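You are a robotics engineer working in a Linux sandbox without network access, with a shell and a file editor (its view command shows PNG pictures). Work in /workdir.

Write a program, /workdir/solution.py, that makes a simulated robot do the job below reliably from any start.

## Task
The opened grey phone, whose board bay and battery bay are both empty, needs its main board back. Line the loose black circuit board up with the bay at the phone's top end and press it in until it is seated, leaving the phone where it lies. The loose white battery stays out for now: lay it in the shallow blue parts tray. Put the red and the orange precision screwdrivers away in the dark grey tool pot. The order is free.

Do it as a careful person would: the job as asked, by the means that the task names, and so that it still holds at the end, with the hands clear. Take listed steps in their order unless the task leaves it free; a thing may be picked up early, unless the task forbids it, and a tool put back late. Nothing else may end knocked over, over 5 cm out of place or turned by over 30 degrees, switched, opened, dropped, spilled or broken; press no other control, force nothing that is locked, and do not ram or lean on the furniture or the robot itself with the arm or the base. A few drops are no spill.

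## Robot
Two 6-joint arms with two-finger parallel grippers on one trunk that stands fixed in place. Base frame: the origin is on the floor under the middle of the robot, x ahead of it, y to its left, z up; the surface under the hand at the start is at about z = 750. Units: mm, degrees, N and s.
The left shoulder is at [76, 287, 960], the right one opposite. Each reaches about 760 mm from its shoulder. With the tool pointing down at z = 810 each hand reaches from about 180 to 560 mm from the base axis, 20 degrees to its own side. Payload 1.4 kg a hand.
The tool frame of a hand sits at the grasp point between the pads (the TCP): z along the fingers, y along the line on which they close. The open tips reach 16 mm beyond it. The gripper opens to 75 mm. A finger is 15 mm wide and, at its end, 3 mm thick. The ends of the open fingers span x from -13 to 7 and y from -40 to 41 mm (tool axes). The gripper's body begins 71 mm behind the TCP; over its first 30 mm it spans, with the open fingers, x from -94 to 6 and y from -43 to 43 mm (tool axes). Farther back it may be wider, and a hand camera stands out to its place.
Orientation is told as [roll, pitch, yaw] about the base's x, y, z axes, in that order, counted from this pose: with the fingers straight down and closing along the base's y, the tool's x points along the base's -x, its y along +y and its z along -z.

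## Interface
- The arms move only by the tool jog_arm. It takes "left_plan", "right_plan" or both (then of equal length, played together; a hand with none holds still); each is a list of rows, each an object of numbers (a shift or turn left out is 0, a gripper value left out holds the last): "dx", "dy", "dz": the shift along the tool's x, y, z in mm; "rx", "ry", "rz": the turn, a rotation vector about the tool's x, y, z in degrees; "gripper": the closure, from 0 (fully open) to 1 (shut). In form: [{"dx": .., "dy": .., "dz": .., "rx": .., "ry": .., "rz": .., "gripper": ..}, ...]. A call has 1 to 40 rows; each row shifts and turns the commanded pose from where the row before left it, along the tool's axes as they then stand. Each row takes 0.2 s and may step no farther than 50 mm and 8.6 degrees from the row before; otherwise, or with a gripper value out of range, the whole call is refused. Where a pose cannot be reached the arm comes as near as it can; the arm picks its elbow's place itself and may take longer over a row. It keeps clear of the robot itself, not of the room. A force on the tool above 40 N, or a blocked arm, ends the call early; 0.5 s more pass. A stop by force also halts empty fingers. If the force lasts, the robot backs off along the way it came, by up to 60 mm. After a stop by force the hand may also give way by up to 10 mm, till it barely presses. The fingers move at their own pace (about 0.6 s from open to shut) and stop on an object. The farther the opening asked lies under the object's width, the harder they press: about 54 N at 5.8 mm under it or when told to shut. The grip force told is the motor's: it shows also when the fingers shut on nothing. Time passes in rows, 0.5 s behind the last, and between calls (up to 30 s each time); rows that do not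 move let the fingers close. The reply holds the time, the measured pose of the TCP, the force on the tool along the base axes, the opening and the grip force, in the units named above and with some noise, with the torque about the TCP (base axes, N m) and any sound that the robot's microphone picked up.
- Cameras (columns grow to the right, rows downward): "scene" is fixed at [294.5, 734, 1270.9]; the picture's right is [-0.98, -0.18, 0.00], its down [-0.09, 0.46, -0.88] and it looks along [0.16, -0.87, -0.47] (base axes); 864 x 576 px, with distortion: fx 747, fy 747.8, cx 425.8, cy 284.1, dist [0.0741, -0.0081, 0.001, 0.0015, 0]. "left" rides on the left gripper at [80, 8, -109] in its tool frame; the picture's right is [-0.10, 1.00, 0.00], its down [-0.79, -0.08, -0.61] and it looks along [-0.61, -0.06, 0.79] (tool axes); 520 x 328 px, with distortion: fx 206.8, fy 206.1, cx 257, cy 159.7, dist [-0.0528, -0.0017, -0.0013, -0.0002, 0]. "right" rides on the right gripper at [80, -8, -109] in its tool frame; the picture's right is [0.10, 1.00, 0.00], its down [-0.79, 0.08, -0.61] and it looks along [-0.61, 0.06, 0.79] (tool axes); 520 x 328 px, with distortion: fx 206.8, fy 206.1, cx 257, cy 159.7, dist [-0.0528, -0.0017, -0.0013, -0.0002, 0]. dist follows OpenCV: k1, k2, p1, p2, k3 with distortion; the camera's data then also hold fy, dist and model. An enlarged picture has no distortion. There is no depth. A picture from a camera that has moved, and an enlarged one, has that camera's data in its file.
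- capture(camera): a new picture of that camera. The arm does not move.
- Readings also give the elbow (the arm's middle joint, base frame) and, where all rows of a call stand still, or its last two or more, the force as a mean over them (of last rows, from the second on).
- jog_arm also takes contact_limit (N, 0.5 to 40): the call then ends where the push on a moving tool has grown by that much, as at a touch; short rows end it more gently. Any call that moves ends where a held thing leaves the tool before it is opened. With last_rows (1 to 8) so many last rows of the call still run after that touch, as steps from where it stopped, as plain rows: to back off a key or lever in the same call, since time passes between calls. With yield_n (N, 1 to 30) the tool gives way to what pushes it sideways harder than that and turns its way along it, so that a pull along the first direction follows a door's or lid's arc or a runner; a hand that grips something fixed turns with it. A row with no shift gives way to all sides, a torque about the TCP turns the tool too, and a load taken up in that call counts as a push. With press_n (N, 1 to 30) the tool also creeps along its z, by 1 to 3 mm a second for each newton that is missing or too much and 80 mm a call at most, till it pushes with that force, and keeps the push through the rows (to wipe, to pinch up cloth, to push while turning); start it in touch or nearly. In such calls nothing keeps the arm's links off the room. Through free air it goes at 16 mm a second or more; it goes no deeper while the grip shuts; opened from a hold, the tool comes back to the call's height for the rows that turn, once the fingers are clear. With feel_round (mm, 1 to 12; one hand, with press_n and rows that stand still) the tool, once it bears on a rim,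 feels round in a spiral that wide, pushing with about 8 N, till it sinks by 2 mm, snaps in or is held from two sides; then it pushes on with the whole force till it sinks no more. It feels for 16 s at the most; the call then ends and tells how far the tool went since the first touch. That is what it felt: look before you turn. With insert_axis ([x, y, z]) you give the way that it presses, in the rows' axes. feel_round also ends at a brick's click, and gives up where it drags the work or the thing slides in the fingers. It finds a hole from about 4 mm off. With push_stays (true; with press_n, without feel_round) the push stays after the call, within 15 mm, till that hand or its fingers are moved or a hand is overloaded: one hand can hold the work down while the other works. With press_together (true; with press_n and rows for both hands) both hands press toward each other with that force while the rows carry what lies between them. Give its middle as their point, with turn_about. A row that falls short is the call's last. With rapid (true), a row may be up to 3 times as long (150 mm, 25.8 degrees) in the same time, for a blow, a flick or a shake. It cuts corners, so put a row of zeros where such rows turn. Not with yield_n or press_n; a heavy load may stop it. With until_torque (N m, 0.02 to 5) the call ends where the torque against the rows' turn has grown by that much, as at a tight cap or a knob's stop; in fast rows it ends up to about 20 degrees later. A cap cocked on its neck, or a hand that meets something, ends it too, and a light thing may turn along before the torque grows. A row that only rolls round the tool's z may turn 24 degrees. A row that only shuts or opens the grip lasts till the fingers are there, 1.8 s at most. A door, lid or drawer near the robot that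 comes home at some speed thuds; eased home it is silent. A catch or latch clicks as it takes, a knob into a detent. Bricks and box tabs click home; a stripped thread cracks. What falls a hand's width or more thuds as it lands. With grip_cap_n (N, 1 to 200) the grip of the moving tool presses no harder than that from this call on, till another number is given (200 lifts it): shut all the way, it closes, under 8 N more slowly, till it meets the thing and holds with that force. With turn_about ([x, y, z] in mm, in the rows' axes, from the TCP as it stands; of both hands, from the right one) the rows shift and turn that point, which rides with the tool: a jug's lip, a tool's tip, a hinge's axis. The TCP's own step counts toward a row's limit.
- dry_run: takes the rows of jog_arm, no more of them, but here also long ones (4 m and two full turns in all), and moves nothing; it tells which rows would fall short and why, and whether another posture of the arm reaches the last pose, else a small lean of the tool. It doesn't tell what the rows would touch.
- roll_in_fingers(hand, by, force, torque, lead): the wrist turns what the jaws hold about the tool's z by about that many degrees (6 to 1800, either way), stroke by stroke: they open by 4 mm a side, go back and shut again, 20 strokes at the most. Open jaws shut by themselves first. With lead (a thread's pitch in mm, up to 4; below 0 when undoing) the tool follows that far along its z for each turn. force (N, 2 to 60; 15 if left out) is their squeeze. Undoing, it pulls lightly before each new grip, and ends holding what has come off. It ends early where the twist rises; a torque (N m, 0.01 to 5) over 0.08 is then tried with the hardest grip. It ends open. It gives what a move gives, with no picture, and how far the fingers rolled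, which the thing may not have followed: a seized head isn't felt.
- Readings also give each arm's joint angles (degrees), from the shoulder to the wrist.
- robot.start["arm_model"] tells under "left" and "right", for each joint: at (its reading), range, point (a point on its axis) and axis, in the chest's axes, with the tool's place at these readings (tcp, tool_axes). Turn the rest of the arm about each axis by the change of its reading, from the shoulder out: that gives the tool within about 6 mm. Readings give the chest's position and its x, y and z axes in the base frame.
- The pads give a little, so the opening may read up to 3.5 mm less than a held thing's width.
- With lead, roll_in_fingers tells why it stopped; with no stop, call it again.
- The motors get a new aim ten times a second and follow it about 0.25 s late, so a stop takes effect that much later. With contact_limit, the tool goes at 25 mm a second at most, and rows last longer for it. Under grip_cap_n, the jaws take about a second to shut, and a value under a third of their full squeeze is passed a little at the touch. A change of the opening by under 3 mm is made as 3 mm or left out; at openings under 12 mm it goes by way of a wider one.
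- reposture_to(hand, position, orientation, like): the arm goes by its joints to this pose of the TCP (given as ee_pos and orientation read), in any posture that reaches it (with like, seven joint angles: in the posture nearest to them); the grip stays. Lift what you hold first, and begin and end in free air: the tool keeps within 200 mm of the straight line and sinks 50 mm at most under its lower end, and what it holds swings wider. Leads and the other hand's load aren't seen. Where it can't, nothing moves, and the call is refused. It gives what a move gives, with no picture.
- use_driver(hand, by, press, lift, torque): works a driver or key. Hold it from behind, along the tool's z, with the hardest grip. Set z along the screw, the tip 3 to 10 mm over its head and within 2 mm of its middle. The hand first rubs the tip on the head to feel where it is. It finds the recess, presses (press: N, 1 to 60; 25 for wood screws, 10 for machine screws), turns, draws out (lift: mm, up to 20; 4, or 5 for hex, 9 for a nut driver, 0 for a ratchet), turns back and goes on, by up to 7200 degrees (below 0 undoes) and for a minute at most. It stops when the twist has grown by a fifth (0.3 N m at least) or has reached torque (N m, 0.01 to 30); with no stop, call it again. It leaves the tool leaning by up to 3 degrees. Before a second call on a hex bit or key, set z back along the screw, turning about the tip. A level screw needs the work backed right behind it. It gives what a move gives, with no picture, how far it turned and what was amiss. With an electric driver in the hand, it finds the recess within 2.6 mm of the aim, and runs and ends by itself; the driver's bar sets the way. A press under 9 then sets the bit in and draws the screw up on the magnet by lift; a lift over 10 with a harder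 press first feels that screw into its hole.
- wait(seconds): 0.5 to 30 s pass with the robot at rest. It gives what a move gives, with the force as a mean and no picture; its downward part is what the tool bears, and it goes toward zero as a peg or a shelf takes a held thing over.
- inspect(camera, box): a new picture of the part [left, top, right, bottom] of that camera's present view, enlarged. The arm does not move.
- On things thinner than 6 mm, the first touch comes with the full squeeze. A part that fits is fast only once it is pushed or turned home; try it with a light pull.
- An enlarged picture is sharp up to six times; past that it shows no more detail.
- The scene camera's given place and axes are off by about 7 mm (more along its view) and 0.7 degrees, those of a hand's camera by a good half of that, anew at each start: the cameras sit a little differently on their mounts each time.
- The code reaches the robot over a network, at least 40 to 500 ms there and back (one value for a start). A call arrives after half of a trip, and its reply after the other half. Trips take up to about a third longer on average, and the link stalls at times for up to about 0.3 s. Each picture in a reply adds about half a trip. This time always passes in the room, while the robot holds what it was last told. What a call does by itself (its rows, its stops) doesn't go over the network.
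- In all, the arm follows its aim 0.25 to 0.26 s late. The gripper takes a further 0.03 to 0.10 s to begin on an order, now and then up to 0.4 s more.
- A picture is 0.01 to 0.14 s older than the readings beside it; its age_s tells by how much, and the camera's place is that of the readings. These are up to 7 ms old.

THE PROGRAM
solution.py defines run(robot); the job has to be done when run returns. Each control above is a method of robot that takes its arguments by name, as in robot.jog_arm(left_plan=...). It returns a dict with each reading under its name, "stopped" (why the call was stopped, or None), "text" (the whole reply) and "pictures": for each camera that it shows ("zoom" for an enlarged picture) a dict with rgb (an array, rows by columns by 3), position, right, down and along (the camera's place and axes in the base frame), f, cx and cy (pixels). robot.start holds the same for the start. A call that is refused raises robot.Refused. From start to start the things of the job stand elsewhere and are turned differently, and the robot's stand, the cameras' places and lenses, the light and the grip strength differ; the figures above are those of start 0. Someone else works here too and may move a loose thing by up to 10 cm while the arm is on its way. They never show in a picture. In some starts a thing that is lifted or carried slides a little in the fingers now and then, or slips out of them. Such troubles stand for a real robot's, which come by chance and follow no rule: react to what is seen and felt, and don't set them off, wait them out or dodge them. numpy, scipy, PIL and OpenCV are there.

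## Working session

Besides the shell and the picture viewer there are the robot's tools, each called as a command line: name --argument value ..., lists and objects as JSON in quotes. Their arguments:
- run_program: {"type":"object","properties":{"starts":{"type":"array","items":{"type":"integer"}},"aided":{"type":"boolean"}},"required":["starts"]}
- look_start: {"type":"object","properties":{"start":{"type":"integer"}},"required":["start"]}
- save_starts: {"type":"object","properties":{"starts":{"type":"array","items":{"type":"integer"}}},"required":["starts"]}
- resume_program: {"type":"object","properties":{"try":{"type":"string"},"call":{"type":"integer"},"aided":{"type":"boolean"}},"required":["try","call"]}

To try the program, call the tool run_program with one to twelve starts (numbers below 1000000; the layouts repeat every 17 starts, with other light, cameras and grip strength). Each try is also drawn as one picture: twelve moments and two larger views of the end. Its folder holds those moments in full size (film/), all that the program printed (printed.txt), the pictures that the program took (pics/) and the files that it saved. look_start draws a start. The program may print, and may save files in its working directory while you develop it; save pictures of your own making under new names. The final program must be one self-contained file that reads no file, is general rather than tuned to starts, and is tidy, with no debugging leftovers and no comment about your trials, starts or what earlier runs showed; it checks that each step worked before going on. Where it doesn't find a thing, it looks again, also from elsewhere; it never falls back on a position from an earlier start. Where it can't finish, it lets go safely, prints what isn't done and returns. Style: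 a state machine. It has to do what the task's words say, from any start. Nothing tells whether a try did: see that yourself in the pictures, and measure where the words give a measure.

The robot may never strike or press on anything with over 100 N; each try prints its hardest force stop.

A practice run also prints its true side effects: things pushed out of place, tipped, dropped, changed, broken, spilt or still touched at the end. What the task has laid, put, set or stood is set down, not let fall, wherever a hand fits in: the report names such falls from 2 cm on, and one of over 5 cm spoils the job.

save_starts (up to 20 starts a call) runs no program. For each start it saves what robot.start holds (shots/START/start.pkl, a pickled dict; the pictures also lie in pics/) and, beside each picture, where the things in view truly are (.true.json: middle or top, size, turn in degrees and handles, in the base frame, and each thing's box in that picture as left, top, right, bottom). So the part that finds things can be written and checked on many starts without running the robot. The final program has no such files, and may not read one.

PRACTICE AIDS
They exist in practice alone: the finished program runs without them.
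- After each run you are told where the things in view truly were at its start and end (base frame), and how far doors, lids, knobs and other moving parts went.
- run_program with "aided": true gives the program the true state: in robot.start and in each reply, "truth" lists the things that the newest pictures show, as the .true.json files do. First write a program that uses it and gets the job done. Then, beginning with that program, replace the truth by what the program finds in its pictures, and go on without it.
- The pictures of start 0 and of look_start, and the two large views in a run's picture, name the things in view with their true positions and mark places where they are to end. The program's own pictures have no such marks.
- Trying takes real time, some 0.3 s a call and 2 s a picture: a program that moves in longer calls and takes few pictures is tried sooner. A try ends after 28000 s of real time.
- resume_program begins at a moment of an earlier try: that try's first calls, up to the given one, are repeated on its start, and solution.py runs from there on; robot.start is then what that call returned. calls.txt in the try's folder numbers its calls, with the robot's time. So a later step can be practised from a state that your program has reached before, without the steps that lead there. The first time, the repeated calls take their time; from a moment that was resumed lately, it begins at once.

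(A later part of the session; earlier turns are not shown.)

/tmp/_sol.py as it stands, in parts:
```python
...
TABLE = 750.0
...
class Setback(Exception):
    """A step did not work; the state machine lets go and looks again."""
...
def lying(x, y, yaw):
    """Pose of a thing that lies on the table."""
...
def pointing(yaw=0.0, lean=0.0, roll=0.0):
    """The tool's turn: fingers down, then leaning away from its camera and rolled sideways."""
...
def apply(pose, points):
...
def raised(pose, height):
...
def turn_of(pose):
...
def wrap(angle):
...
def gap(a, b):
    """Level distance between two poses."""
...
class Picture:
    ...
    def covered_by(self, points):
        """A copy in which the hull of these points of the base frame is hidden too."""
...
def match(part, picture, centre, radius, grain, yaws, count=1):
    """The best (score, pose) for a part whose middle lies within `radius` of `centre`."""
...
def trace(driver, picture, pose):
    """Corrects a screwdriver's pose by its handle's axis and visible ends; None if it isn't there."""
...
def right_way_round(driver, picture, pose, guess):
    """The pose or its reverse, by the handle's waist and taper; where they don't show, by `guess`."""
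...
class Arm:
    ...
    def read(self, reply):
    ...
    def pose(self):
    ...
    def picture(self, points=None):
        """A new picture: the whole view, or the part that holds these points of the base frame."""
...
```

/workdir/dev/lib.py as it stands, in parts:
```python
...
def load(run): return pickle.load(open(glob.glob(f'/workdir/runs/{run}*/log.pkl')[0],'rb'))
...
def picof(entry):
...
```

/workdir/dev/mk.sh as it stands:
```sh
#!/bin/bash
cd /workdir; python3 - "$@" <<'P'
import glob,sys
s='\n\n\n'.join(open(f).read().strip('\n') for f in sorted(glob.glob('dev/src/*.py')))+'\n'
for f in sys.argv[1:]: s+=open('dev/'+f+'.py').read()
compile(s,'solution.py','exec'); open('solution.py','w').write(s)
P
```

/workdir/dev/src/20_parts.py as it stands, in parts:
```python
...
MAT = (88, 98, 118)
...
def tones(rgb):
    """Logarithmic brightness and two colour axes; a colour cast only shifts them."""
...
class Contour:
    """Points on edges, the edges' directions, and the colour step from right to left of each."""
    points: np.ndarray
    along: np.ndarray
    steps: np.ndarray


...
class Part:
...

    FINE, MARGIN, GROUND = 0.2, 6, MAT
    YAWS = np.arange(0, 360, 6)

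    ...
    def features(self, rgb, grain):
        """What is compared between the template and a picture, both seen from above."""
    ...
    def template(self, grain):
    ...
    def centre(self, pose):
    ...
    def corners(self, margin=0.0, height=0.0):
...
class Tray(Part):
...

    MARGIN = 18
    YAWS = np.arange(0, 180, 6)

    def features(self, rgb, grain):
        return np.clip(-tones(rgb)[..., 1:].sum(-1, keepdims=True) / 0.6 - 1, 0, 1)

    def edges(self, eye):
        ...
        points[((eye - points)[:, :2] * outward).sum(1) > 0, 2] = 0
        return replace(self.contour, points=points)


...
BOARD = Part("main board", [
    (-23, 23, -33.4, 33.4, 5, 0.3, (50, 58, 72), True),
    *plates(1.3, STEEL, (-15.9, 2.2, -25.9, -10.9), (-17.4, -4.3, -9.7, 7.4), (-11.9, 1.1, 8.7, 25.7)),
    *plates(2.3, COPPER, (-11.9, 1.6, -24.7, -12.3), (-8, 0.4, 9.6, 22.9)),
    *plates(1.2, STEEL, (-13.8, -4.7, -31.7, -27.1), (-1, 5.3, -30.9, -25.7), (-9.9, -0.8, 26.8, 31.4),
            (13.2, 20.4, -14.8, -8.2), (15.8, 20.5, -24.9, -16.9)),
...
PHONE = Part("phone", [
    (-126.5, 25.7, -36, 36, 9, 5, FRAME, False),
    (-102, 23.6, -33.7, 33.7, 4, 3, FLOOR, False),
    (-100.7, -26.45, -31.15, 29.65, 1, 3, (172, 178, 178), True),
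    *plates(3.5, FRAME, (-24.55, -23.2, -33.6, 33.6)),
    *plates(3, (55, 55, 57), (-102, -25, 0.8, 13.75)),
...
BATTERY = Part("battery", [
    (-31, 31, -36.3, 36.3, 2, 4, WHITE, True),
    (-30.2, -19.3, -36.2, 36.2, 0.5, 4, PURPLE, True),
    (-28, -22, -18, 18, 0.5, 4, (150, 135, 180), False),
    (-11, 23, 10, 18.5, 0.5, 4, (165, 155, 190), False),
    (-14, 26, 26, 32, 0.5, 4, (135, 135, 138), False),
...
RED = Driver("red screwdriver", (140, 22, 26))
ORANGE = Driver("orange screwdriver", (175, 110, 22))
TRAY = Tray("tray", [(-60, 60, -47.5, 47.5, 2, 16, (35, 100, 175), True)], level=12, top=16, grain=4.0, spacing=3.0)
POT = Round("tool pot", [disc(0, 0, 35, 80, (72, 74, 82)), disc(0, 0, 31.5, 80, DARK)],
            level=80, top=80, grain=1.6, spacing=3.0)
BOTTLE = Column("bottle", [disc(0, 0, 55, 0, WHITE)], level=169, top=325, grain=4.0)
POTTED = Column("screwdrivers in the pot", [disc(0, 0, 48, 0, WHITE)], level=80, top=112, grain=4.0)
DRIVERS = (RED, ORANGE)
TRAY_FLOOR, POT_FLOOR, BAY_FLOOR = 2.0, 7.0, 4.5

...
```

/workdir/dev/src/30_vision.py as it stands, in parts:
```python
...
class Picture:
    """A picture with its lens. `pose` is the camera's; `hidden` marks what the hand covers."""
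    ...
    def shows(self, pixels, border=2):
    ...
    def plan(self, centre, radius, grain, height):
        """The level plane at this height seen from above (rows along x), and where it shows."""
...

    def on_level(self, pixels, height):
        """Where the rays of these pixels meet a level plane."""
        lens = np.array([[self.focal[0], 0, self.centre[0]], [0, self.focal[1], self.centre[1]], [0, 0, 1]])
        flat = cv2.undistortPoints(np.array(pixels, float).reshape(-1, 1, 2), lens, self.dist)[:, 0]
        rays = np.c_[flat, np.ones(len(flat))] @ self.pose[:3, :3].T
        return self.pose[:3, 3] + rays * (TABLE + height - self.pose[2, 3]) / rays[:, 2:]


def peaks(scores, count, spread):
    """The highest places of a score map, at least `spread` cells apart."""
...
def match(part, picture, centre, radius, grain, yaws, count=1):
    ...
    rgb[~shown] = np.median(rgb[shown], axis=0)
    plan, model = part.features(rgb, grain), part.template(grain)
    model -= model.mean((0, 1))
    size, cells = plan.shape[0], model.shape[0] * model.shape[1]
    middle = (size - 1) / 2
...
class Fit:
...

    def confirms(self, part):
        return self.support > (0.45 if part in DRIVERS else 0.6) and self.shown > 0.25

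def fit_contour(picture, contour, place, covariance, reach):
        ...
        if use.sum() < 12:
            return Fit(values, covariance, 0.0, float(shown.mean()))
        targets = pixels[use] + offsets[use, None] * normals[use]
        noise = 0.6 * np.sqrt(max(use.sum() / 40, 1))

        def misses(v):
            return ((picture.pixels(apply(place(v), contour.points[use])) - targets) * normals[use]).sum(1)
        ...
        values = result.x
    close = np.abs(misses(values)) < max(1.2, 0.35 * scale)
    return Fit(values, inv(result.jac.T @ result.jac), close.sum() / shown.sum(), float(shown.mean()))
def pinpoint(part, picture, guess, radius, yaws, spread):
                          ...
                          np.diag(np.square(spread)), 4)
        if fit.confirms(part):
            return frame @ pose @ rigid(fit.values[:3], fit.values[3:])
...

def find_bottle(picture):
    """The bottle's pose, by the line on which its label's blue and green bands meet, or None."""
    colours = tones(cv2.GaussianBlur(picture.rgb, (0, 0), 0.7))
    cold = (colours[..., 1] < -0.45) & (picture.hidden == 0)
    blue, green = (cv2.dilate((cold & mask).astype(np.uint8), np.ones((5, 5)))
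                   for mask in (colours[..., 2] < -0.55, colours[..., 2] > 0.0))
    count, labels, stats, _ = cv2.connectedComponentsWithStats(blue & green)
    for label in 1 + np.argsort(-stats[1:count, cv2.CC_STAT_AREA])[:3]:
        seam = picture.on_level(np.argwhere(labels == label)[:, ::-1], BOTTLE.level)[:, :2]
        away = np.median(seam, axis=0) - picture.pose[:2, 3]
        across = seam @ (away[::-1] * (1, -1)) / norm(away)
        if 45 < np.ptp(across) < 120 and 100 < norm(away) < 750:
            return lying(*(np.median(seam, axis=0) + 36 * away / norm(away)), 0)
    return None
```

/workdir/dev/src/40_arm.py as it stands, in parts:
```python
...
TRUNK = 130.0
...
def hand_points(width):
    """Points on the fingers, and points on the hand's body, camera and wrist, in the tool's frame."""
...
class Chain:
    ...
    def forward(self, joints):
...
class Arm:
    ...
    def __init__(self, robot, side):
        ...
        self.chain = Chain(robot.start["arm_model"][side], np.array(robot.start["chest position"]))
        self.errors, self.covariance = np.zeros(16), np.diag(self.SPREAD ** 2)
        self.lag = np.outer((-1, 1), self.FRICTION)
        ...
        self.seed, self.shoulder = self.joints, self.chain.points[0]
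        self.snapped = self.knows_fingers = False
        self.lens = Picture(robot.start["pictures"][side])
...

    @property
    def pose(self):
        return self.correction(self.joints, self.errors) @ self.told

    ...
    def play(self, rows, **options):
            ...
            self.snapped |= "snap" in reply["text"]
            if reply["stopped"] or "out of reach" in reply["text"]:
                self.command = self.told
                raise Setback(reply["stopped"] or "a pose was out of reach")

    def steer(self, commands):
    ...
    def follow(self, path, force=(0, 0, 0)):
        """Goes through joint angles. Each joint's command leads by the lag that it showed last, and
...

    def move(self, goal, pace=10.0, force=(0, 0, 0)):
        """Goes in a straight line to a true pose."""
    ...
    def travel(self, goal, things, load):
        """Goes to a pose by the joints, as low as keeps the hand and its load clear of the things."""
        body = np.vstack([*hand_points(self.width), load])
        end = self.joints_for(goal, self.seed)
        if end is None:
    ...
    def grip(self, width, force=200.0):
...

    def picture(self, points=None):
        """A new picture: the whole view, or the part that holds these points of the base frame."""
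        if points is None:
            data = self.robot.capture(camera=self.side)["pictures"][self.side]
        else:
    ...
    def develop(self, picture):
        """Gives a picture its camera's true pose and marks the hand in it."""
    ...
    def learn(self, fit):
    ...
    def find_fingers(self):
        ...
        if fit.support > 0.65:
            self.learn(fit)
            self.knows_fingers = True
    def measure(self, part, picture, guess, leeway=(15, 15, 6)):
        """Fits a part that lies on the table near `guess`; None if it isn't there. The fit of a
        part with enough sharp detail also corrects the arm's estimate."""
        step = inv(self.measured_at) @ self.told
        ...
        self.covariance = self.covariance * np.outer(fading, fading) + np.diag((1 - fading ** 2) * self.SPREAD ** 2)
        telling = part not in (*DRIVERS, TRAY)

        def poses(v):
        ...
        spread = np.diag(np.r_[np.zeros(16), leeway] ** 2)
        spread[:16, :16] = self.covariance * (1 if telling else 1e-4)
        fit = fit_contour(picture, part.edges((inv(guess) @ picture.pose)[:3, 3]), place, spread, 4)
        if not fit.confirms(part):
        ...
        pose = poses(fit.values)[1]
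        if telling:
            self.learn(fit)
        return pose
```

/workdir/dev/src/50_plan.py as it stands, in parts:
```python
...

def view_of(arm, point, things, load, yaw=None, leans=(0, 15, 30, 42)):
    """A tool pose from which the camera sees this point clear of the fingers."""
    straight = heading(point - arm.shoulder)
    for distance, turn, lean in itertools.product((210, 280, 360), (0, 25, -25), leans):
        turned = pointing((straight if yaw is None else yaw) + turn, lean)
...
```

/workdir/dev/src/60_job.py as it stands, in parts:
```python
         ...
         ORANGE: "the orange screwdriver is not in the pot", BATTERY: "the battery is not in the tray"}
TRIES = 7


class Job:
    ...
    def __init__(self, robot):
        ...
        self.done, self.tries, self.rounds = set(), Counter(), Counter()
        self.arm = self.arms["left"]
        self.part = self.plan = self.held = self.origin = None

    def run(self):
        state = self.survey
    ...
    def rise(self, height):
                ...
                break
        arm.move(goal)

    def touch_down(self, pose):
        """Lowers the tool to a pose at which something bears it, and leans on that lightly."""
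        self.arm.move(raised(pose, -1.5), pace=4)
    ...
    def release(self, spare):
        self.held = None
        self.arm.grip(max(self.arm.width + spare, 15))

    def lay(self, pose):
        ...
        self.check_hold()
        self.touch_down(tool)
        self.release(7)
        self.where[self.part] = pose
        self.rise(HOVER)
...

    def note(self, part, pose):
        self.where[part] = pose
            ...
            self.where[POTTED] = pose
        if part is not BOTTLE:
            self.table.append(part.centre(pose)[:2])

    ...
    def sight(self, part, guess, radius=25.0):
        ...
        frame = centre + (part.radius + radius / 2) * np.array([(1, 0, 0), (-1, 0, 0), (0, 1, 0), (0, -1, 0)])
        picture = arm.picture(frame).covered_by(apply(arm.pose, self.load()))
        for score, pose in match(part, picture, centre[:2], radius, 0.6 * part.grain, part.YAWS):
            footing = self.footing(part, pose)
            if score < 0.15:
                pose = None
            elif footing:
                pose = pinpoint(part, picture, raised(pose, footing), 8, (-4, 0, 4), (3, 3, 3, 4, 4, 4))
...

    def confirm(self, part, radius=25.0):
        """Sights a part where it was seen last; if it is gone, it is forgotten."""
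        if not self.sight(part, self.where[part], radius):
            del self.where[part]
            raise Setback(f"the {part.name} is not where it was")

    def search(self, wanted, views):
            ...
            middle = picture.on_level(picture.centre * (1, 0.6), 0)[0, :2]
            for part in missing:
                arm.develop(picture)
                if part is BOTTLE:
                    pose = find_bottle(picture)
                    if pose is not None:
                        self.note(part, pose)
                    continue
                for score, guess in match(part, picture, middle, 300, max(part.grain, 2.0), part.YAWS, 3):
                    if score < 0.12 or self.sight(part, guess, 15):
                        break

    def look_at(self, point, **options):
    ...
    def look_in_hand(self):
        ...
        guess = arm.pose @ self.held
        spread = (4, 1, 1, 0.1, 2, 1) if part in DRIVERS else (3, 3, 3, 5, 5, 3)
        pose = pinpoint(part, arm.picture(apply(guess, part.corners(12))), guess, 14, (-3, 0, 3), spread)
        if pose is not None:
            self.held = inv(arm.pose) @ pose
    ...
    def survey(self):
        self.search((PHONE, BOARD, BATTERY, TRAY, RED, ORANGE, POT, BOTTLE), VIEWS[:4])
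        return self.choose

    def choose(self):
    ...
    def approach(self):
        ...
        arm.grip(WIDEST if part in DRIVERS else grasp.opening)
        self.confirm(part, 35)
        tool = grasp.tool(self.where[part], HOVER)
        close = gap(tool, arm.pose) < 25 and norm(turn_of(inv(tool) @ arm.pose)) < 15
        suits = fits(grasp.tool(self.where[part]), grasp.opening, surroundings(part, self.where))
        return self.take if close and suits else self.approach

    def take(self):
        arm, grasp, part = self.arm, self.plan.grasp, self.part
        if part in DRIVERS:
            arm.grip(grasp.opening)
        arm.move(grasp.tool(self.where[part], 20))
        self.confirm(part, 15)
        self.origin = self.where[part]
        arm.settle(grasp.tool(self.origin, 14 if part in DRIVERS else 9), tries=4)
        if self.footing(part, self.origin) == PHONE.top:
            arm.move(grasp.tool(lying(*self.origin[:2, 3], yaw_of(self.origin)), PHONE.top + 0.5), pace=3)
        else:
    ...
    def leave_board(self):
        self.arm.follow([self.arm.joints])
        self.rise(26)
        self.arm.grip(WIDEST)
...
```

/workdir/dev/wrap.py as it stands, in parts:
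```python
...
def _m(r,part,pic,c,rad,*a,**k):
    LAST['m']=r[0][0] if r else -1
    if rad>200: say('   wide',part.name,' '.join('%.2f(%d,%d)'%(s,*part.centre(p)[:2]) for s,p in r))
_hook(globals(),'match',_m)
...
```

View /workdir/view/a.png

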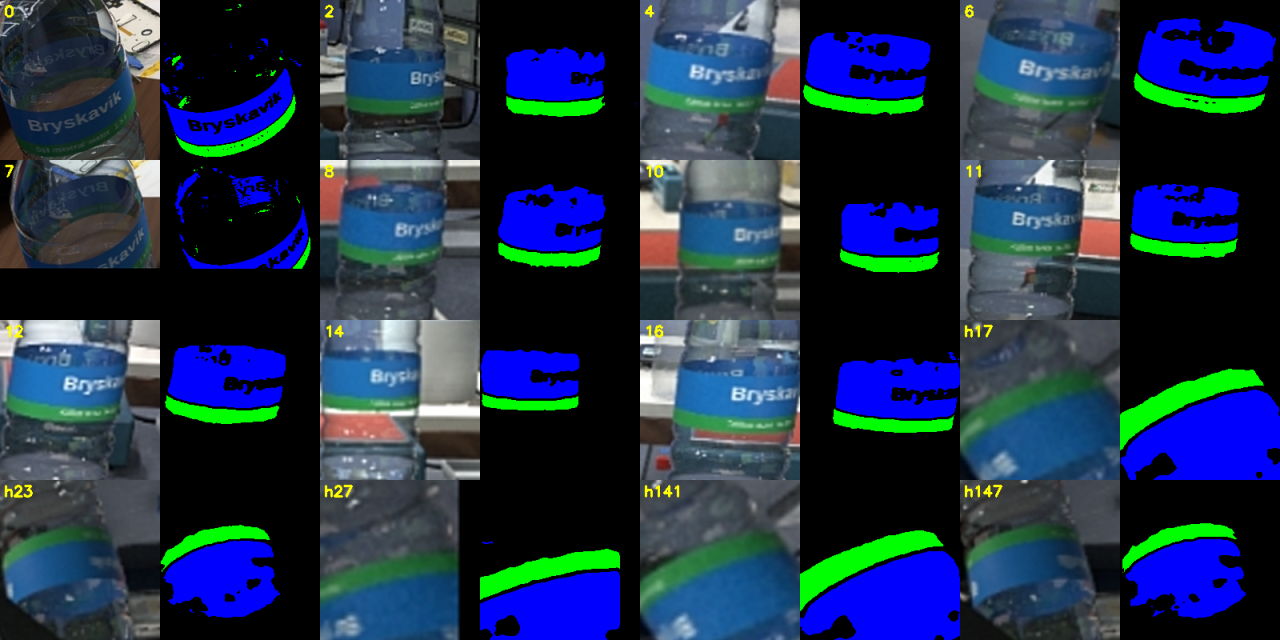

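```bash
cd /workdir && python3 - <<'E'
p='dev/src/30_vision.py'; s=open(p).read()
a=s.index('def find_bottle')
s=s[:a]+'''def find_bottle(picture):
    """The bottle's pose, by the bearing and width of the green band on its blue label, or None."""
    colours = tones(cv2.GaussianBlur(picture.rgb, (0, 0), 0.7))
    cold = colours[..., 1] < -0.3
    near_blue = cv2.dilate(np.uint8(cold & (colours[..., 2] < -0.45)), np.ones((9, 9))) > 0
    count, labels, stats, _ = cv2.connectedComponentsWithStats(np.uint8(cold & (colours[..., 2] > -0.1)))
    for label in 1 + np.argsort(-stats[1:count, cv2.CC_STAT_AREA])[:12]:
        band = labels == label
        fringe = np.argwhere(cv2.dilate(np.uint8(band), np.ones((5, 5))))[:, ::-1]
        if near_blue[band].sum() < 15 or not picture.shows(fringe).all():
            continue
        rays = picture.rays(np.argwhere(band)[:, ::-1])
        level = rays[:, 0] + 1j * rays[:, 1]
        turns = np.angle(level / level.mean())
        distance = LABEL_RADIUS / np.sin(np.ptp(turns) / 2 + 1e-6)
        height = picture.pose[2, 3] + (distance - 0.8 * LABEL_RADIUS) * np.median(rays[:, 2] / np.abs(level))
        if distance < 1400 and abs(height - TABLE - BOTTLE.level) < 45:
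            bearing = np.angle(level.mean()) + (turns.min() + turns.max()) / 2
            global DBG; DBG=(distance,height)
            return lying(*(picture.pose[:2, 3] + distance * np.array((np.cos(bearing), np.sin(bearing)))), 0)
    return None
'''
s=s.replace('''    def on_level(self, pixels, height):
        """Where the rays of these pixels meet a level plane."""
        lens = np.array([[self.focal[0], 0, self.centre[0]], [0, self.focal[1], self.centre[1]], [0, 0, 1]])
        flat = cv2.undistortPoints(np.array(pixels, float).reshape(-1, 1, 2), lens, self.dist)[:, 0]
        rays = np.c_[flat, np.ones(len(flat))] @ self.pose[:3, :3].T
        return self.pose[:3, 3] + rays * (TABLE + height - self.pose[2, 3]) / rays[:, 2:]
''','''    def rays(self, pixels):
        lens = np.array([[self.focal[0], 0, self.centre[0]], [0, self.focal[1], self.centre[1]], [0, 0, 1]])
        flat = cv2.undistortPoints(np.array(pixels, float).reshape(-1, 1, 2), lens, self.dist)[:, 0]
        return np.c_[flat, np.ones(len(flat))] @ self.pose[:3, :3].T

    def on_table(self, pixel):
        ray = self.rays(pixel)[0]
        return self.pose[:3, 3] + ray * (TABLE - self.pose[2, 3]) / ray[2]
''')
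s=s.replace('''    plan, model = part.features(rgb, grain), part.template(grain)
    model -= model.mean((0, 1))''','''    plan, model = part.features(rgb, grain), part.template(grain)
    plan[~shown] = model.mean((0, 1))
    model -= model.mean((0, 1))''')
s=s.replace('''    def confirms(self, part):
        return self.support > (0.45 if part in DRIVERS else 0.6) and self.shown > 0.25''','''    @property
    def sound(self):
        return self.support > 0.6 and self.shown > 0.25''')
s=s.replace('fit.confirms(part)','fit.sound')
s=s.replace('max(1.2, 0.35 * scale)','max(1.2, contour.slack * scale)')
s=s.replace('noise = 0.6 * np.sqrt(max(use.sum() / 40, 1))','noise = max(0.6, (contour.slack - 0.35) * scale) * np.sqrt(max(use.sum() / 40, 1))')
s=s.replace('''float(shown.mean()))



def pinpoint''','''float(shown.mean()))


def pinpoint''')
open(p,'w').write(s)
p='dev/src/20_parts.py'; s=open(p).read()
s=s.replace('''    """Points on edges, the edges' directions, and the colour step from right to left of each."""
    points: np.ndarray
    along: np.ndarray
    steps: np.ndarray
''','''    """Points on edges, the edges' directions, the colour step from right to left of each, and how
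    far the real edges may lie from them."""
    points: np.ndarray
    along: np.ndarray
    steps: np.ndarray
    slack: float = 0.35
''')
s=s.replace('sum(-1, keepdims=True) / 0.6 - 1, 0, 1)','sum(-1, keepdims=True) / 0.2 - 1.8, 0, 1)')
s=s.replace('return replace(self.contour, points=points)','return replace(self.contour, points=points, slack=0.9)')
s=s.replace('[(-60, 60, -47.5, 47.5, 2, 16, (35, 100, 175), True)]','[(-60, 60, -47.2, 47.2, 5, 16, (35, 100, 175), True)]')
s=s.replace('level=169, top=325','level=162, top=325')
s=s.replace('TRAY_FLOOR, POT_FLOOR, BAY_FLOOR = 2.0, 7.0, 4.5','TRAY_FLOOR, POT_FLOOR, BAY_FLOOR, LABEL_RADIUS = 2.0, 7.0, 4.5, 44.0')
open(p,'w').write(s)
E
cat > dev/x.py <<'E'
from lib import *
import lib
SH={0:(0,0),1:(0,50),2:(50,50),3:(-50,100),4:(150,50),5:(-50,50),6:(50,0),7:(-50,100),8:(0,-50),9:(-50,-50),10:(100,0),11:(50,100),12:(0,-50),13:(50,0),14:(0,0),15:(-50,0),16:(0,50)}
def t(pic,b,n):
    p=find_bottle(pic)
    print(n,None if p is None else (p[:2,3]-b,np.array(lib.DBG).round(0),round(lib.DBG[0]/norm(pic.pose[:2,3]-b),3)),end='; ')
for s in range(17):
    st=pickle.load(open(f'shots/{s}/start.pkl','rb')); b=np.add((588,379),SH[s])
    for c in ('scene','left'): t(Picture(st['pictures'][c]),b,'%d%s'%(s,c))
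    print()
L=load('012'); n=0
for i,e in enumerate(L[:310]):
    if e[0]=='capture': t(picof(e),np.array((588,379)),'h%d'%i); print()
E
python3 dev/x.py | sed 's/array//g; s/np.float64//g'
```

```text
0scene (([14.85, -5.7 ]), ([475., 891.]), (1.03)); 0left None; 
1scene (([-0.35, 91.71]), ([1320.,  896.]), (1.074)); 1left None; 
2scene (([29.17, 76.3 ]), ([1316.,  898.]), (1.066)); 2left None; 
3scene (([ 19.84, -36.06]), ([563., 910.]), (1.076)); 3left None; 
4scene (([-15.39,  24.51]), ([1145.,  912.]), (1.024)); 4left None; 
5scene None; 5left None; 
6scene (([-6.34, 22.41]), ([987., 918.]), (1.024)); 6left (([ 74.31, -32.86]), ([549., 898.]), (1.17)); 
7scene None; 7left None; 
8scene (([ 4.71, 76.47]), ([1282.,  902.]), (1.063)); 8left None; 
9scene (([4.71, 0.91]), ([450., 911.]), (1.003)); 9left None; 
10scene None; 10left None; 
11scene (([-26.5 ,  77.65]), ([1322.,  913.]), (1.065)); 11left None; 
12scene (([-10.36,  55.93]), ([1231.,  913.]), (1.047)); 12left (([50.22, -7.88]), ([455., 868.]), (1.125)); 
13scene (([21.97, 83.76]), ([1304.,  912.]), (1.071)); 13left None; 
14scene None; 14left None; 
15scene (([-15.25,  33.8 ]), ([1017.,  909.]), (1.038)); 15left (([51.1 , -8.43]), ([418., 882.]), (1.141)); 
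16scene (([11.76, 52.02]), ([1169.,  908.]), (1.047)); 16left None; 
h4 None; 
h17 None; 
h23 None; 
h27 None; 
h135 None; 
h141 None; 
h147 None; 
h232 None; 
h246 None; 
h255 None; 
h261 None; 
h267 (([12.01, -4.09]), ([382., 911.]), (1.024)); 
h273 None; 
h277 None; 
h283 (([14.62, -3.03]), ([384., 910.]), (1.031)); 
h289 None; 
h295 None; 
h300 None; 
h305 (([41.93,  3.01]), ([413., 893.]), (1.113)); 
h309 None; 
```

```bash
cd /workdir && python3 - <<'E'
p='dev/src/30_vision.py'; s=open(p).read()
a=s.index('def find_bottle')
s=s[:a]+'''def find_bottle(picture):
    """The bottle's pose, by the green band on its blue label, or None."""
    colours = tones(cv2.GaussianBlur(picture.rgb, (0, 0), 0.7))
    cold = (colours[..., 1] < -0.3) & (picture.hidden == 0)
    near_blue = cv2.dilate(np.uint8(cold & (colours[..., 2] < -0.45)), np.ones((7, 7))) > 0
    _, labels = cv2.connectedComponents(np.uint8(cold & (colours[..., 2] > -0.1)))
    for label, seam in Counter(labels[near_blue & (labels > 0)]).most_common(3):
        band = picture.on_level(np.argwhere(labels == label)[:, ::-1], BOTTLE.level)[:, :2]
        away = np.median(band, axis=0) - picture.pose[:2, 3]
        width = np.ptp(band @ (away[::-1] * (1, -1))) / norm(away)
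        if seam > 15 and 45 < width < 120:
            return lying(*(np.median(band, axis=0) + 36 * away / norm(away)), 0)
    return None
'''
a=s.index('    def rays(self'); b=s.index('def peaks')
s=s[:a]+'''    def on_level(self, pixels, height):
        """Where the rays of these pixels meet a level plane."""
        lens = np.array([[self.focal[0], 0, self.centre[0]], [0, self.focal[1], self.centre[1]], [0, 0, 1]])
        flat = cv2.undistortPoints(np.array(pixels, float).reshape(-1, 1, 2), lens, self.dist)[:, 0]
        rays = np.c_[flat, np.ones(len(flat))] @ self.pose[:3, :3].T
        return self.pose[:3, 3] + rays * (TABLE + height - self.pose[2, 3]) / np.minimum(rays[:, 2:], -0.01)


'''+s[b:]
open(p,'w').write(s)
p='dev/src/20_parts.py'; s=open(p).read()
s=s.replace('TRAY_FLOOR, POT_FLOOR, BAY_FLOOR, LABEL_RADIUS = 2.0, 7.0, 4.5, 44.0','TRAY_FLOOR, POT_FLOOR, BAY_FLOOR = 2.0, 7.0, 4.5')
open(p,'w').write(s)
E
sed -i 's/(p\[:2,3\]-b,np.array(lib.DBG).round(0),round(lib.DBG\[0\]\/norm(pic.pose\[:2,3\]-b),3))/(p[:2,3]-b).round(0)/; s/; print()$//' dev/x.py;  python3 dev/x.py | sed 's/array//g; s/np.float64//g'
```

```text
0scene [-3. 18.]; 0left None; 
1scene [-10.  28.]; 1left None; 
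2scene [-4.  5.]; 2left None; 
3scene [ 14. -29.]; 3left None; 
4scene [-14.  25.]; 4left None; 
5scene [-18.   1.]; 5left None; 
6scene [-9. 41.]; 6left [ 43. -27.]; 
7scene None; 7left [19. 14.]; 
8scene [-0. 47.]; 8left None; 
9scene [3. 6.]; 9left [-44. -20.]; 
10scene [15. 27.]; 10left None; 
11scene [-25.  82.]; 11left None; 
12scene [-10.  60.]; 12left [-19.   8.]; 
13scene [21. 86.]; 13left None; 
14scene [-14. 142.]; 14left [-16.  11.]; 
15scene [-11.  26.]; 15left [ 5. -2.]; 
16scene [11. 34.]; 16left None; 
h4 None; h17 [48. 66.]; h23 [26. -8.]; h27 [74. 98.]; h135 None; h141 [56. 73.]; h147 [25. -6.]; h232 None; h246 None; h255 None; h261 [55. 69.]; h267 [ 7. -6.]; h273 None; h277 [57. 78.]; h283 [ 8. -6.]; h289 [ 87. 108.]; h295 None; h300 None; h305 [ 7. -5.]; h309 None; 
```

```bash
cd /workdir && python3 - <<'E'
def edit(p,*pairs):
    s=open(p).read()
    for a,b in pairs:
        assert s.count(a)==1,(s.count(a),a)
        s=s.replace(a,b)
    open(p,'w').write(s)
edit('dev/src/40_arm.py',
('self.snapped = self.knows_fingers = False','self.snapped = self.knows_fingers = self.astray = False'),
('''            if reply["stopped"] or "out of reach" in reply["text"]:
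                self.command = self.told
                raise Setback(reply["stopped"] or "a pose was out of reach")
''','''            if reply["stopped"]:
                self.command, self.astray = self.told, True
                raise Setback(reply["stopped"])
            self.astray |= "out of reach" in reply["text"]

    def restate(self):
        """Sets the commanded pose anew, in free air, where the robot may have altered it."""
        if not self.astray:
            return
        aim = np.clip(self.joints + self.lag.mean(0), *self.chain.range.T)
        command, like = self.chain.forward(aim), np.zeros(7)
        like[self.chain.used] = aim
        turn = Rotation.from_matrix((command @ pointing())[:3, :3]).as_euler("xyz", degrees=True)
        try:
            self.read(self.robot.reposture_to(hand=self.side, position=command[:3, 3].tolist(),
                                              orientation=turn.tolist(), like=like.tolist()))
            self.command, self.astray = command, False
        except self.robot.Refused as refusal:
            print(f"the {self.side} arm keeps its command: {refusal}")
'''),
('''        body = np.vstack([*hand_points(self.width), load])
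        end =''','''        self.restate()
        body = np.vstack([*hand_points(self.width), load])
        end ='''),
('''        """Fits a part that lies on the table near `guess`; None if it isn't there. The fit of a
        part with enough sharp detail also corrects the arm's estimate."""''','''        """Fits a part that lies on the table near `guess`, and with it the arm's errors; None if it
        isn't there."""'''),
('''        telling = part not in (*DRIVERS, TRAY)
''',''),
('self.covariance * (1 if telling else 1e-4)','self.covariance'),
('place, spread, 4)','place, spread, part.REACH)'),
('''        if telling:
            self.learn(fit)''','''        self.learn(fit)'''),
)
edit('dev/src/20_parts.py',
('FINE, MARGIN, GROUND = 0.2, 6, MAT','FINE, MARGIN, REACH, GROUND = 0.2, 6, 4, MAT'),
('    MARGIN = 18\n','    MARGIN, REACH = 18, 9\n'),
)
edit('dev/src/60_job.py',
('''                break
        arm.move(goal)
''','''                break
        arm.move(goal)
        arm.restate()
'''),
('''        self.held = None
        self.arm.grip(max(self.arm.width + spare, 15))
''','''        self.held, self.arm.astray = None, True
        self.arm.grip(max(self.arm.width + spare, 15))
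'''),
('''        self.touch_down(tool)
        self.release(7)''','''        self.touch_down(tool)
        self.arm.relax()
        self.release(7)'''),
('''        self.arm.follow([self.arm.joints])
        self.rise(26)''','''        self.arm.relax()
        self.rise(26)'''),
('''        for score, pose in match(part, picture, centre[:2], radius, 0.6 * part.grain, part.YAWS):
            footing = self.footing(part, pose)
            if score < 0.15:
                pose = None
            elif footing:''','''        for score, pose in match(part, self.past_pot(part, picture), centre[:2], radius, 0.6 * part.grain, part.YAWS):
            footing = self.footing(part, pose)
            if score < 0.15:
                pose = None
            elif part in DRIVERS:
                pose = trace(part, picture, raised(pose, footing))
                pose = pose if pose is None else right_way_round(part, picture, pose, guess)
            elif footing:'''),
('''    def confirm(self, part, radius=25.0):
        """Sights a part where it was seen last; if it is gone, it is forgotten."""
        if not self.sight(part, self.where[part], radius):
            del self.where[part]
            raise Setback(f"the {part.name} is not where it was")
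''','''    def past_pot(self, part, picture):
        """The picture without the pot, for a screwdriver that is sought on the table."""
        if part not in DRIVERS or POTTED not in self.where:
            return picture
        return picture.covered_by(apply(self.where[POTTED], np.vstack([POT.corners(), POT.corners(0, POTTED.top)])))

    def scan(self, part, picture, middle, radius):
        """Seeks a part in a whole view and sights the likeliest places; tells whether it is found."""
        found = match(part, self.past_pot(part, picture), middle, radius, max(part.grain, 2.0), part.YAWS, 3)
        return any(self.sight(part, guess, 15) for score, guess in found
                   if score > 0.12 and TRUNK < part.centre(guess)[0] < FARTHEST)

    def confirm(self, part, radius=25.0):
        """Sights a part where it was seen last, or else round about; if it is gone, it is forgotten."""
        last = self.where[part]
        if not (self.sight(part, last, radius) or self.scan(part, self.picture(), part.centre(last)[:2], 130)):
            del self.where[part]
            raise Setback(f"the {part.name} is not where it was")

    def spot_bottle(self, picture):
        """Notes the bottle where this picture shows it from nearer than any before."""
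        pose = find_bottle(picture)
        if pose is not None and gap(pose, picture.pose) < max(self.bottle_seen_from, 400):
            self.where[BOTTLE], self.bottle_seen_from = pose, gap(pose, picture.pose)
'''),
('''        picture = arm.picture(frame).covered_by(apply(arm.pose, self.load()))
''','''        picture = self.picture(frame)
'''),
('''    def note(self, part, pose):''','''    def picture(self, points=None):
        return self.arm.picture(points).covered_by(apply(self.arm.pose, self.load()))

    def note(self, part, pose):'''),
('''        if part is not BOTTLE:
            self.table.append(part.centre(pose)[:2])''','''        self.table.append(part.centre(pose)[:2])'''),
('''            for part in missing:
                arm.develop(picture)
                if part is BOTTLE:
                    pose = find_bottle(picture)
                    if pose is not None:
                        self.note(part, pose)
                    continue
                for score, guess in match(part, picture, middle, 300, max(part.grain, 2.0), part.YAWS, 3):
                    if score < 0.12 or self.sight(part, guess, 15):
                        break
''','''            for part in missing:
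                self.scan(part, arm.develop(picture), middle, 300)
            self.spot_bottle(picture)
'''),
('''        spread = (4, 1, 1, 0.1, 2, 1) if part in DRIVERS else (3, 3, 3, 5, 5, 3)
        pose = pinpoint(part, arm.picture(apply(guess, part.corners(12))), guess, 14, (-3, 0, 3), spread)
''','''        picture = arm.picture(apply(guess, part.corners(12)))
        if part in DRIVERS:
            pose = trace(part, picture, guess)
        else:
            pose = pinpoint(part, picture, guess, 14, (-3, 0, 3), (3, 3, 3, 5, 5, 3))
'''),
('''        self.search((PHONE, BOARD, BATTERY, TRAY, RED, ORANGE, POT, BOTTLE), VIEWS[:4])
        return self.choose
''','''        self.spot_bottle(Picture(self.robot.start["pictures"]["scene"]))
        self.search((PHONE, BOARD, BATTERY, TRAY, RED, ORANGE, POT), VIEWS[:4])
        if BOTTLE in self.where and self.bottle_seen_from > 380:
            self.arm = min(self.arms.values(), key=lambda arm: norm(self.where[BOTTLE][:3, 3] - arm.shoulder))
            self.look_at(BOTTLE.centre(self.where[BOTTLE]), distances=(400, 470), leans=(35, 45))
            self.spot_bottle(self.picture())
        return self.choose
'''),
('''        self.part = self.plan = self.held = self.origin = None
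''','''        self.part = self.plan = self.held = self.origin = None
        self.bottle_seen_from = np.inf
'''),
('TRIES = 7\n','FARTHEST = 900.0\nTRIES = 7\n'),
('''        self.confirm(part, 35)
        tool = grasp.tool(self.where[part], HOVER)
        close = gap(tool, arm.pose) < 25 and norm(turn_of(inv(tool) @ arm.pose)) < 15
        suits = fits(grasp.tool(self.where[part]), grasp.opening, surroundings(part, self.where))
        return self.take if close and suits else self.approach
''','''        self.confirm(part, 35)
        return self.take if self.suits(25) else self.approach

    def suits(self, leeway):
        """Whether the hand is nearly over its grasp, and has room there."""
        arm, grasp = self.plan.arm, self.plan.grasp
        tool = grasp.tool(self.where[self.part])
        close = gap(tool, arm.pose) < leeway and norm(turn_of(inv(tool) @ arm.pose)) < 15
        return close and fits(tool, grasp.opening, surroundings(self.part, self.where))
'''),
('''        self.confirm(part, 15)
        self.origin''','''        self.confirm(part, 15)
        if not self.suits(12):
            self.rise(25)
            return self.approach
        self.origin'''),
('''        arm = self.arm
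        try:
            arm.play([{}])''','''        arm = self.arm
        arm.astray = True
        try:
            arm.play([{}])'''),
)
edit('dev/src/40_arm.py',
('''    def move(self, goal''','''    def relax(self):
        self.follow([self.joints])

    def move(self, goal'''))
edit('dev/src/50_plan.py',
('yaw=None, leans=(0, 15, 30, 42)):','leans, distances=(210, 280, 360), yaw=None):'),
('itertools.product((210, 280, 360), (0, 25, -25), leans)','itertools.product(distances, (0, 25, -25), leans)'))
edit('dev/wrap.py',
("    if rad>200: say","    if rad>100: say"))
E
dev/mk.sh wrap
```

```text
(no output)
```

run_program --starts '[17]' --aided true

```text
start 17: the program ran to its end; ended at 8 s after 5 calls; force stops 0; side effects: none; picture: runs/014_start17/film.png
truly, at the start (base frame, mm): red precision screwdriver middle [349.0, 206.0, 754.0], turned -90.0 degrees; grey tool pot middle [549.0, 218.0, 790.0], turned 36.0 degrees; orange precision screwdriver middle [464.0, -71.0, 755.0], turned -8.0 degrees; white phone battery middle [480.0, -149.0, 752.0], turned 0.0 degrees; blue parts tray top [320.0, -285.0, 752.0], turned -15.0 degrees; opened grey phone middle [282.0, -30.0, 753.0], turned -90.0 degrees; loudspeaker module middle [218.0, -50.0, 754.0], turned -90.0 degrees; blue parts tray middle [320.0, -285.0, 758.0], turned -11.0 degrees; blue bottle cap middle [588.0, 379.0, 1061.0], turned -50.0 degrees; large water bottle middle [588.0, 379.0, 907.0], turned -50.0 degrees; black main board middle [469.0, 110.0, 752.0], turned -90.0 degrees; short side strap middle [572.0, -359.0, 757.0]; used tissue wad middle [646.0, -101.0, 753.0]
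truly, at the end (base frame, mm): red precision screwdriver middle [349.0, 206.0, 754.0], turned -90.0 degrees; grey tool pot middle [549.0, 218.0, 790.0], turned 36.0 degrees; orange precision screwdriver middle [464.0, -71.0, 755.0], turned -8.0 degrees; white phone battery middle [480.0, -149.0, 752.0], turned 0.0 degrees; blue parts tray top [320.0, -285.0, 752.0], turned -15.0 degrees; opened grey phone middle [282.0, -30.0, 753.0], turned -90.0 degrees; blue parts tray middle [320.0, -285.0, 758.0], turned -11.0 degrees; black main board middle [469.0, 110.0, 752.0], turned -90.0 degrees; loudspeaker module middle [218.0, -50.0, 754.0], turned -90.0 degrees; blue bottle cap middle [588.0, 379.0, 1061.0], turned -50.0 degrees; short side strap middle [572.0, -359.0, 757.0]; large water bottle middle [588.0, 379.0, 907.0], turned -50.0 degrees; black head mount plate middle [574.0, -395.0, 758.0], turned -86.0 degrees; black head strap middle [618.0, -397.0, 759.0]
CRASH n found
               ~~~~~~~~~~^^^^^^^^^^^^^^^^^
  File "solution.py", line 1663, in w
    r=f(*a,**k)
  File "solution.py", line 1237, in sight
    pose = arm.measure(part, picture, pose)
  File "solution.py", line 1663, in w
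    r=f(*a,**k)
  File "solution.py", line 918, in measure
    if not fit.confirms(part):
           ^^^^^^^^^^^^
AttributeError: 'Fit' object has no attribute 'confirms'
```

```bash
cd /workdir && sed -i 's/fit.confirms(part)/fit.sound/' dev/src/40_arm.py && dev/mk.sh && (python3 -m pyflakes solution.py || python3 -m pylint -E solution.py) 2>&1 | head; dev/mk.sh wrap
```

```text
python3.13: No module named pyflakes
python3.13: No module named pylint
```

run_program --starts '[17]' --aided true

```text
start 17: the program ran to its end; ended at 477 s after 321 calls; force stops 0; side effects: none; picture: runs/015_start17/film.png
truly, at the start (base frame, mm): red precision screwdriver middle [349.0, 206.0, 754.0], turned -90.0 degrees; grey tool pot middle [549.0, 218.0, 790.0], turned 36.0 degrees; orange precision screwdriver middle [464.0, -71.0, 755.0], turned -8.0 degrees; white phone battery middle [480.0, -149.0, 752.0], turned 0.0 degrees; blue parts tray top [320.0, -285.0, 752.0], turned -15.0 degrees; opened grey phone middle [282.0, -30.0, 753.0], turned -90.0 degrees; loudspeaker module middle [218.0, -50.0, 754.0], turned -90.0 degrees; blue parts tray middle [320.0, -285.0, 758.0], turned -11.0 degrees; blue bottle cap middle [588.0, 379.0, 1061.0], turned -50.0 degrees; large water bottle middle [588.0, 379.0, 907.0], turned -50.0 degrees; black main board middle [469.0, 110.0, 752.0], turned -90.0 degrees; short side strap middle [572.0, -359.0, 757.0]; used tissue wad middle [646.0, -101.0, 753.0]
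truly, at the end (base frame, mm): red precision screwdriver middle [562.0, 215.0, 805.0], turned 86.0 degrees; grey tool pot middle [550.0, 218.0, 790.0], turned 36.0 degrees; orange precision screwdriver middle [554.0, 216.0, 796.0], turned -170.0 degrees; white phone battery middle [320.0, -287.0, 756.0], turned -101.0 degrees; blue parts tray top [320.0, -285.0, 752.0], turned -15.0 degrees; opened grey phone middle [282.0, -30.0, 753.0], turned -90.0 degrees; blue parts tray middle [320.0, -285.0, 758.0], turned -11.0 degrees; blue bottle cap middle [588.0, 379.0, 1061.0], turned -50.0 degrees; large water bottle middle [588.0, 379.0, 907.0], turned -50.0 degrees; loudspeaker module middle [218.0, -50.0, 754.0], turned -90.0 degrees; black main board middle [332.0, -30.0, 755.0], turned -89.0 degrees; short side strap middle [572.0, -359.0, 757.0]; black head mount plate middle [574.0, -395.0, 758.0], turned -86.0 degrees; black head strap middle [618.0, -397.0, 759.0]
truly, parts that move: clear swing hood turns from 0 (shut) to 72 (open) degrees: -0 at the start, -0 to -0 on the way, -0 at the end; watch bracelet end turns from 0 (shut) to 100 (open) degrees: -0 at the start, -0 to -0 on the way, -0 at the end; black phone power key slides from 0 (shut) to 1 (open) mm: -0 at the start, -0 to -0 on the way, -0 at the end
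stand_in_pot: the tool pot is not where it was
stand_in_pot: the tool pot is not where it was
stand_in_pot: the tool pot is not where it was
approach: the orange screwdriver is not where it was
all is done
```

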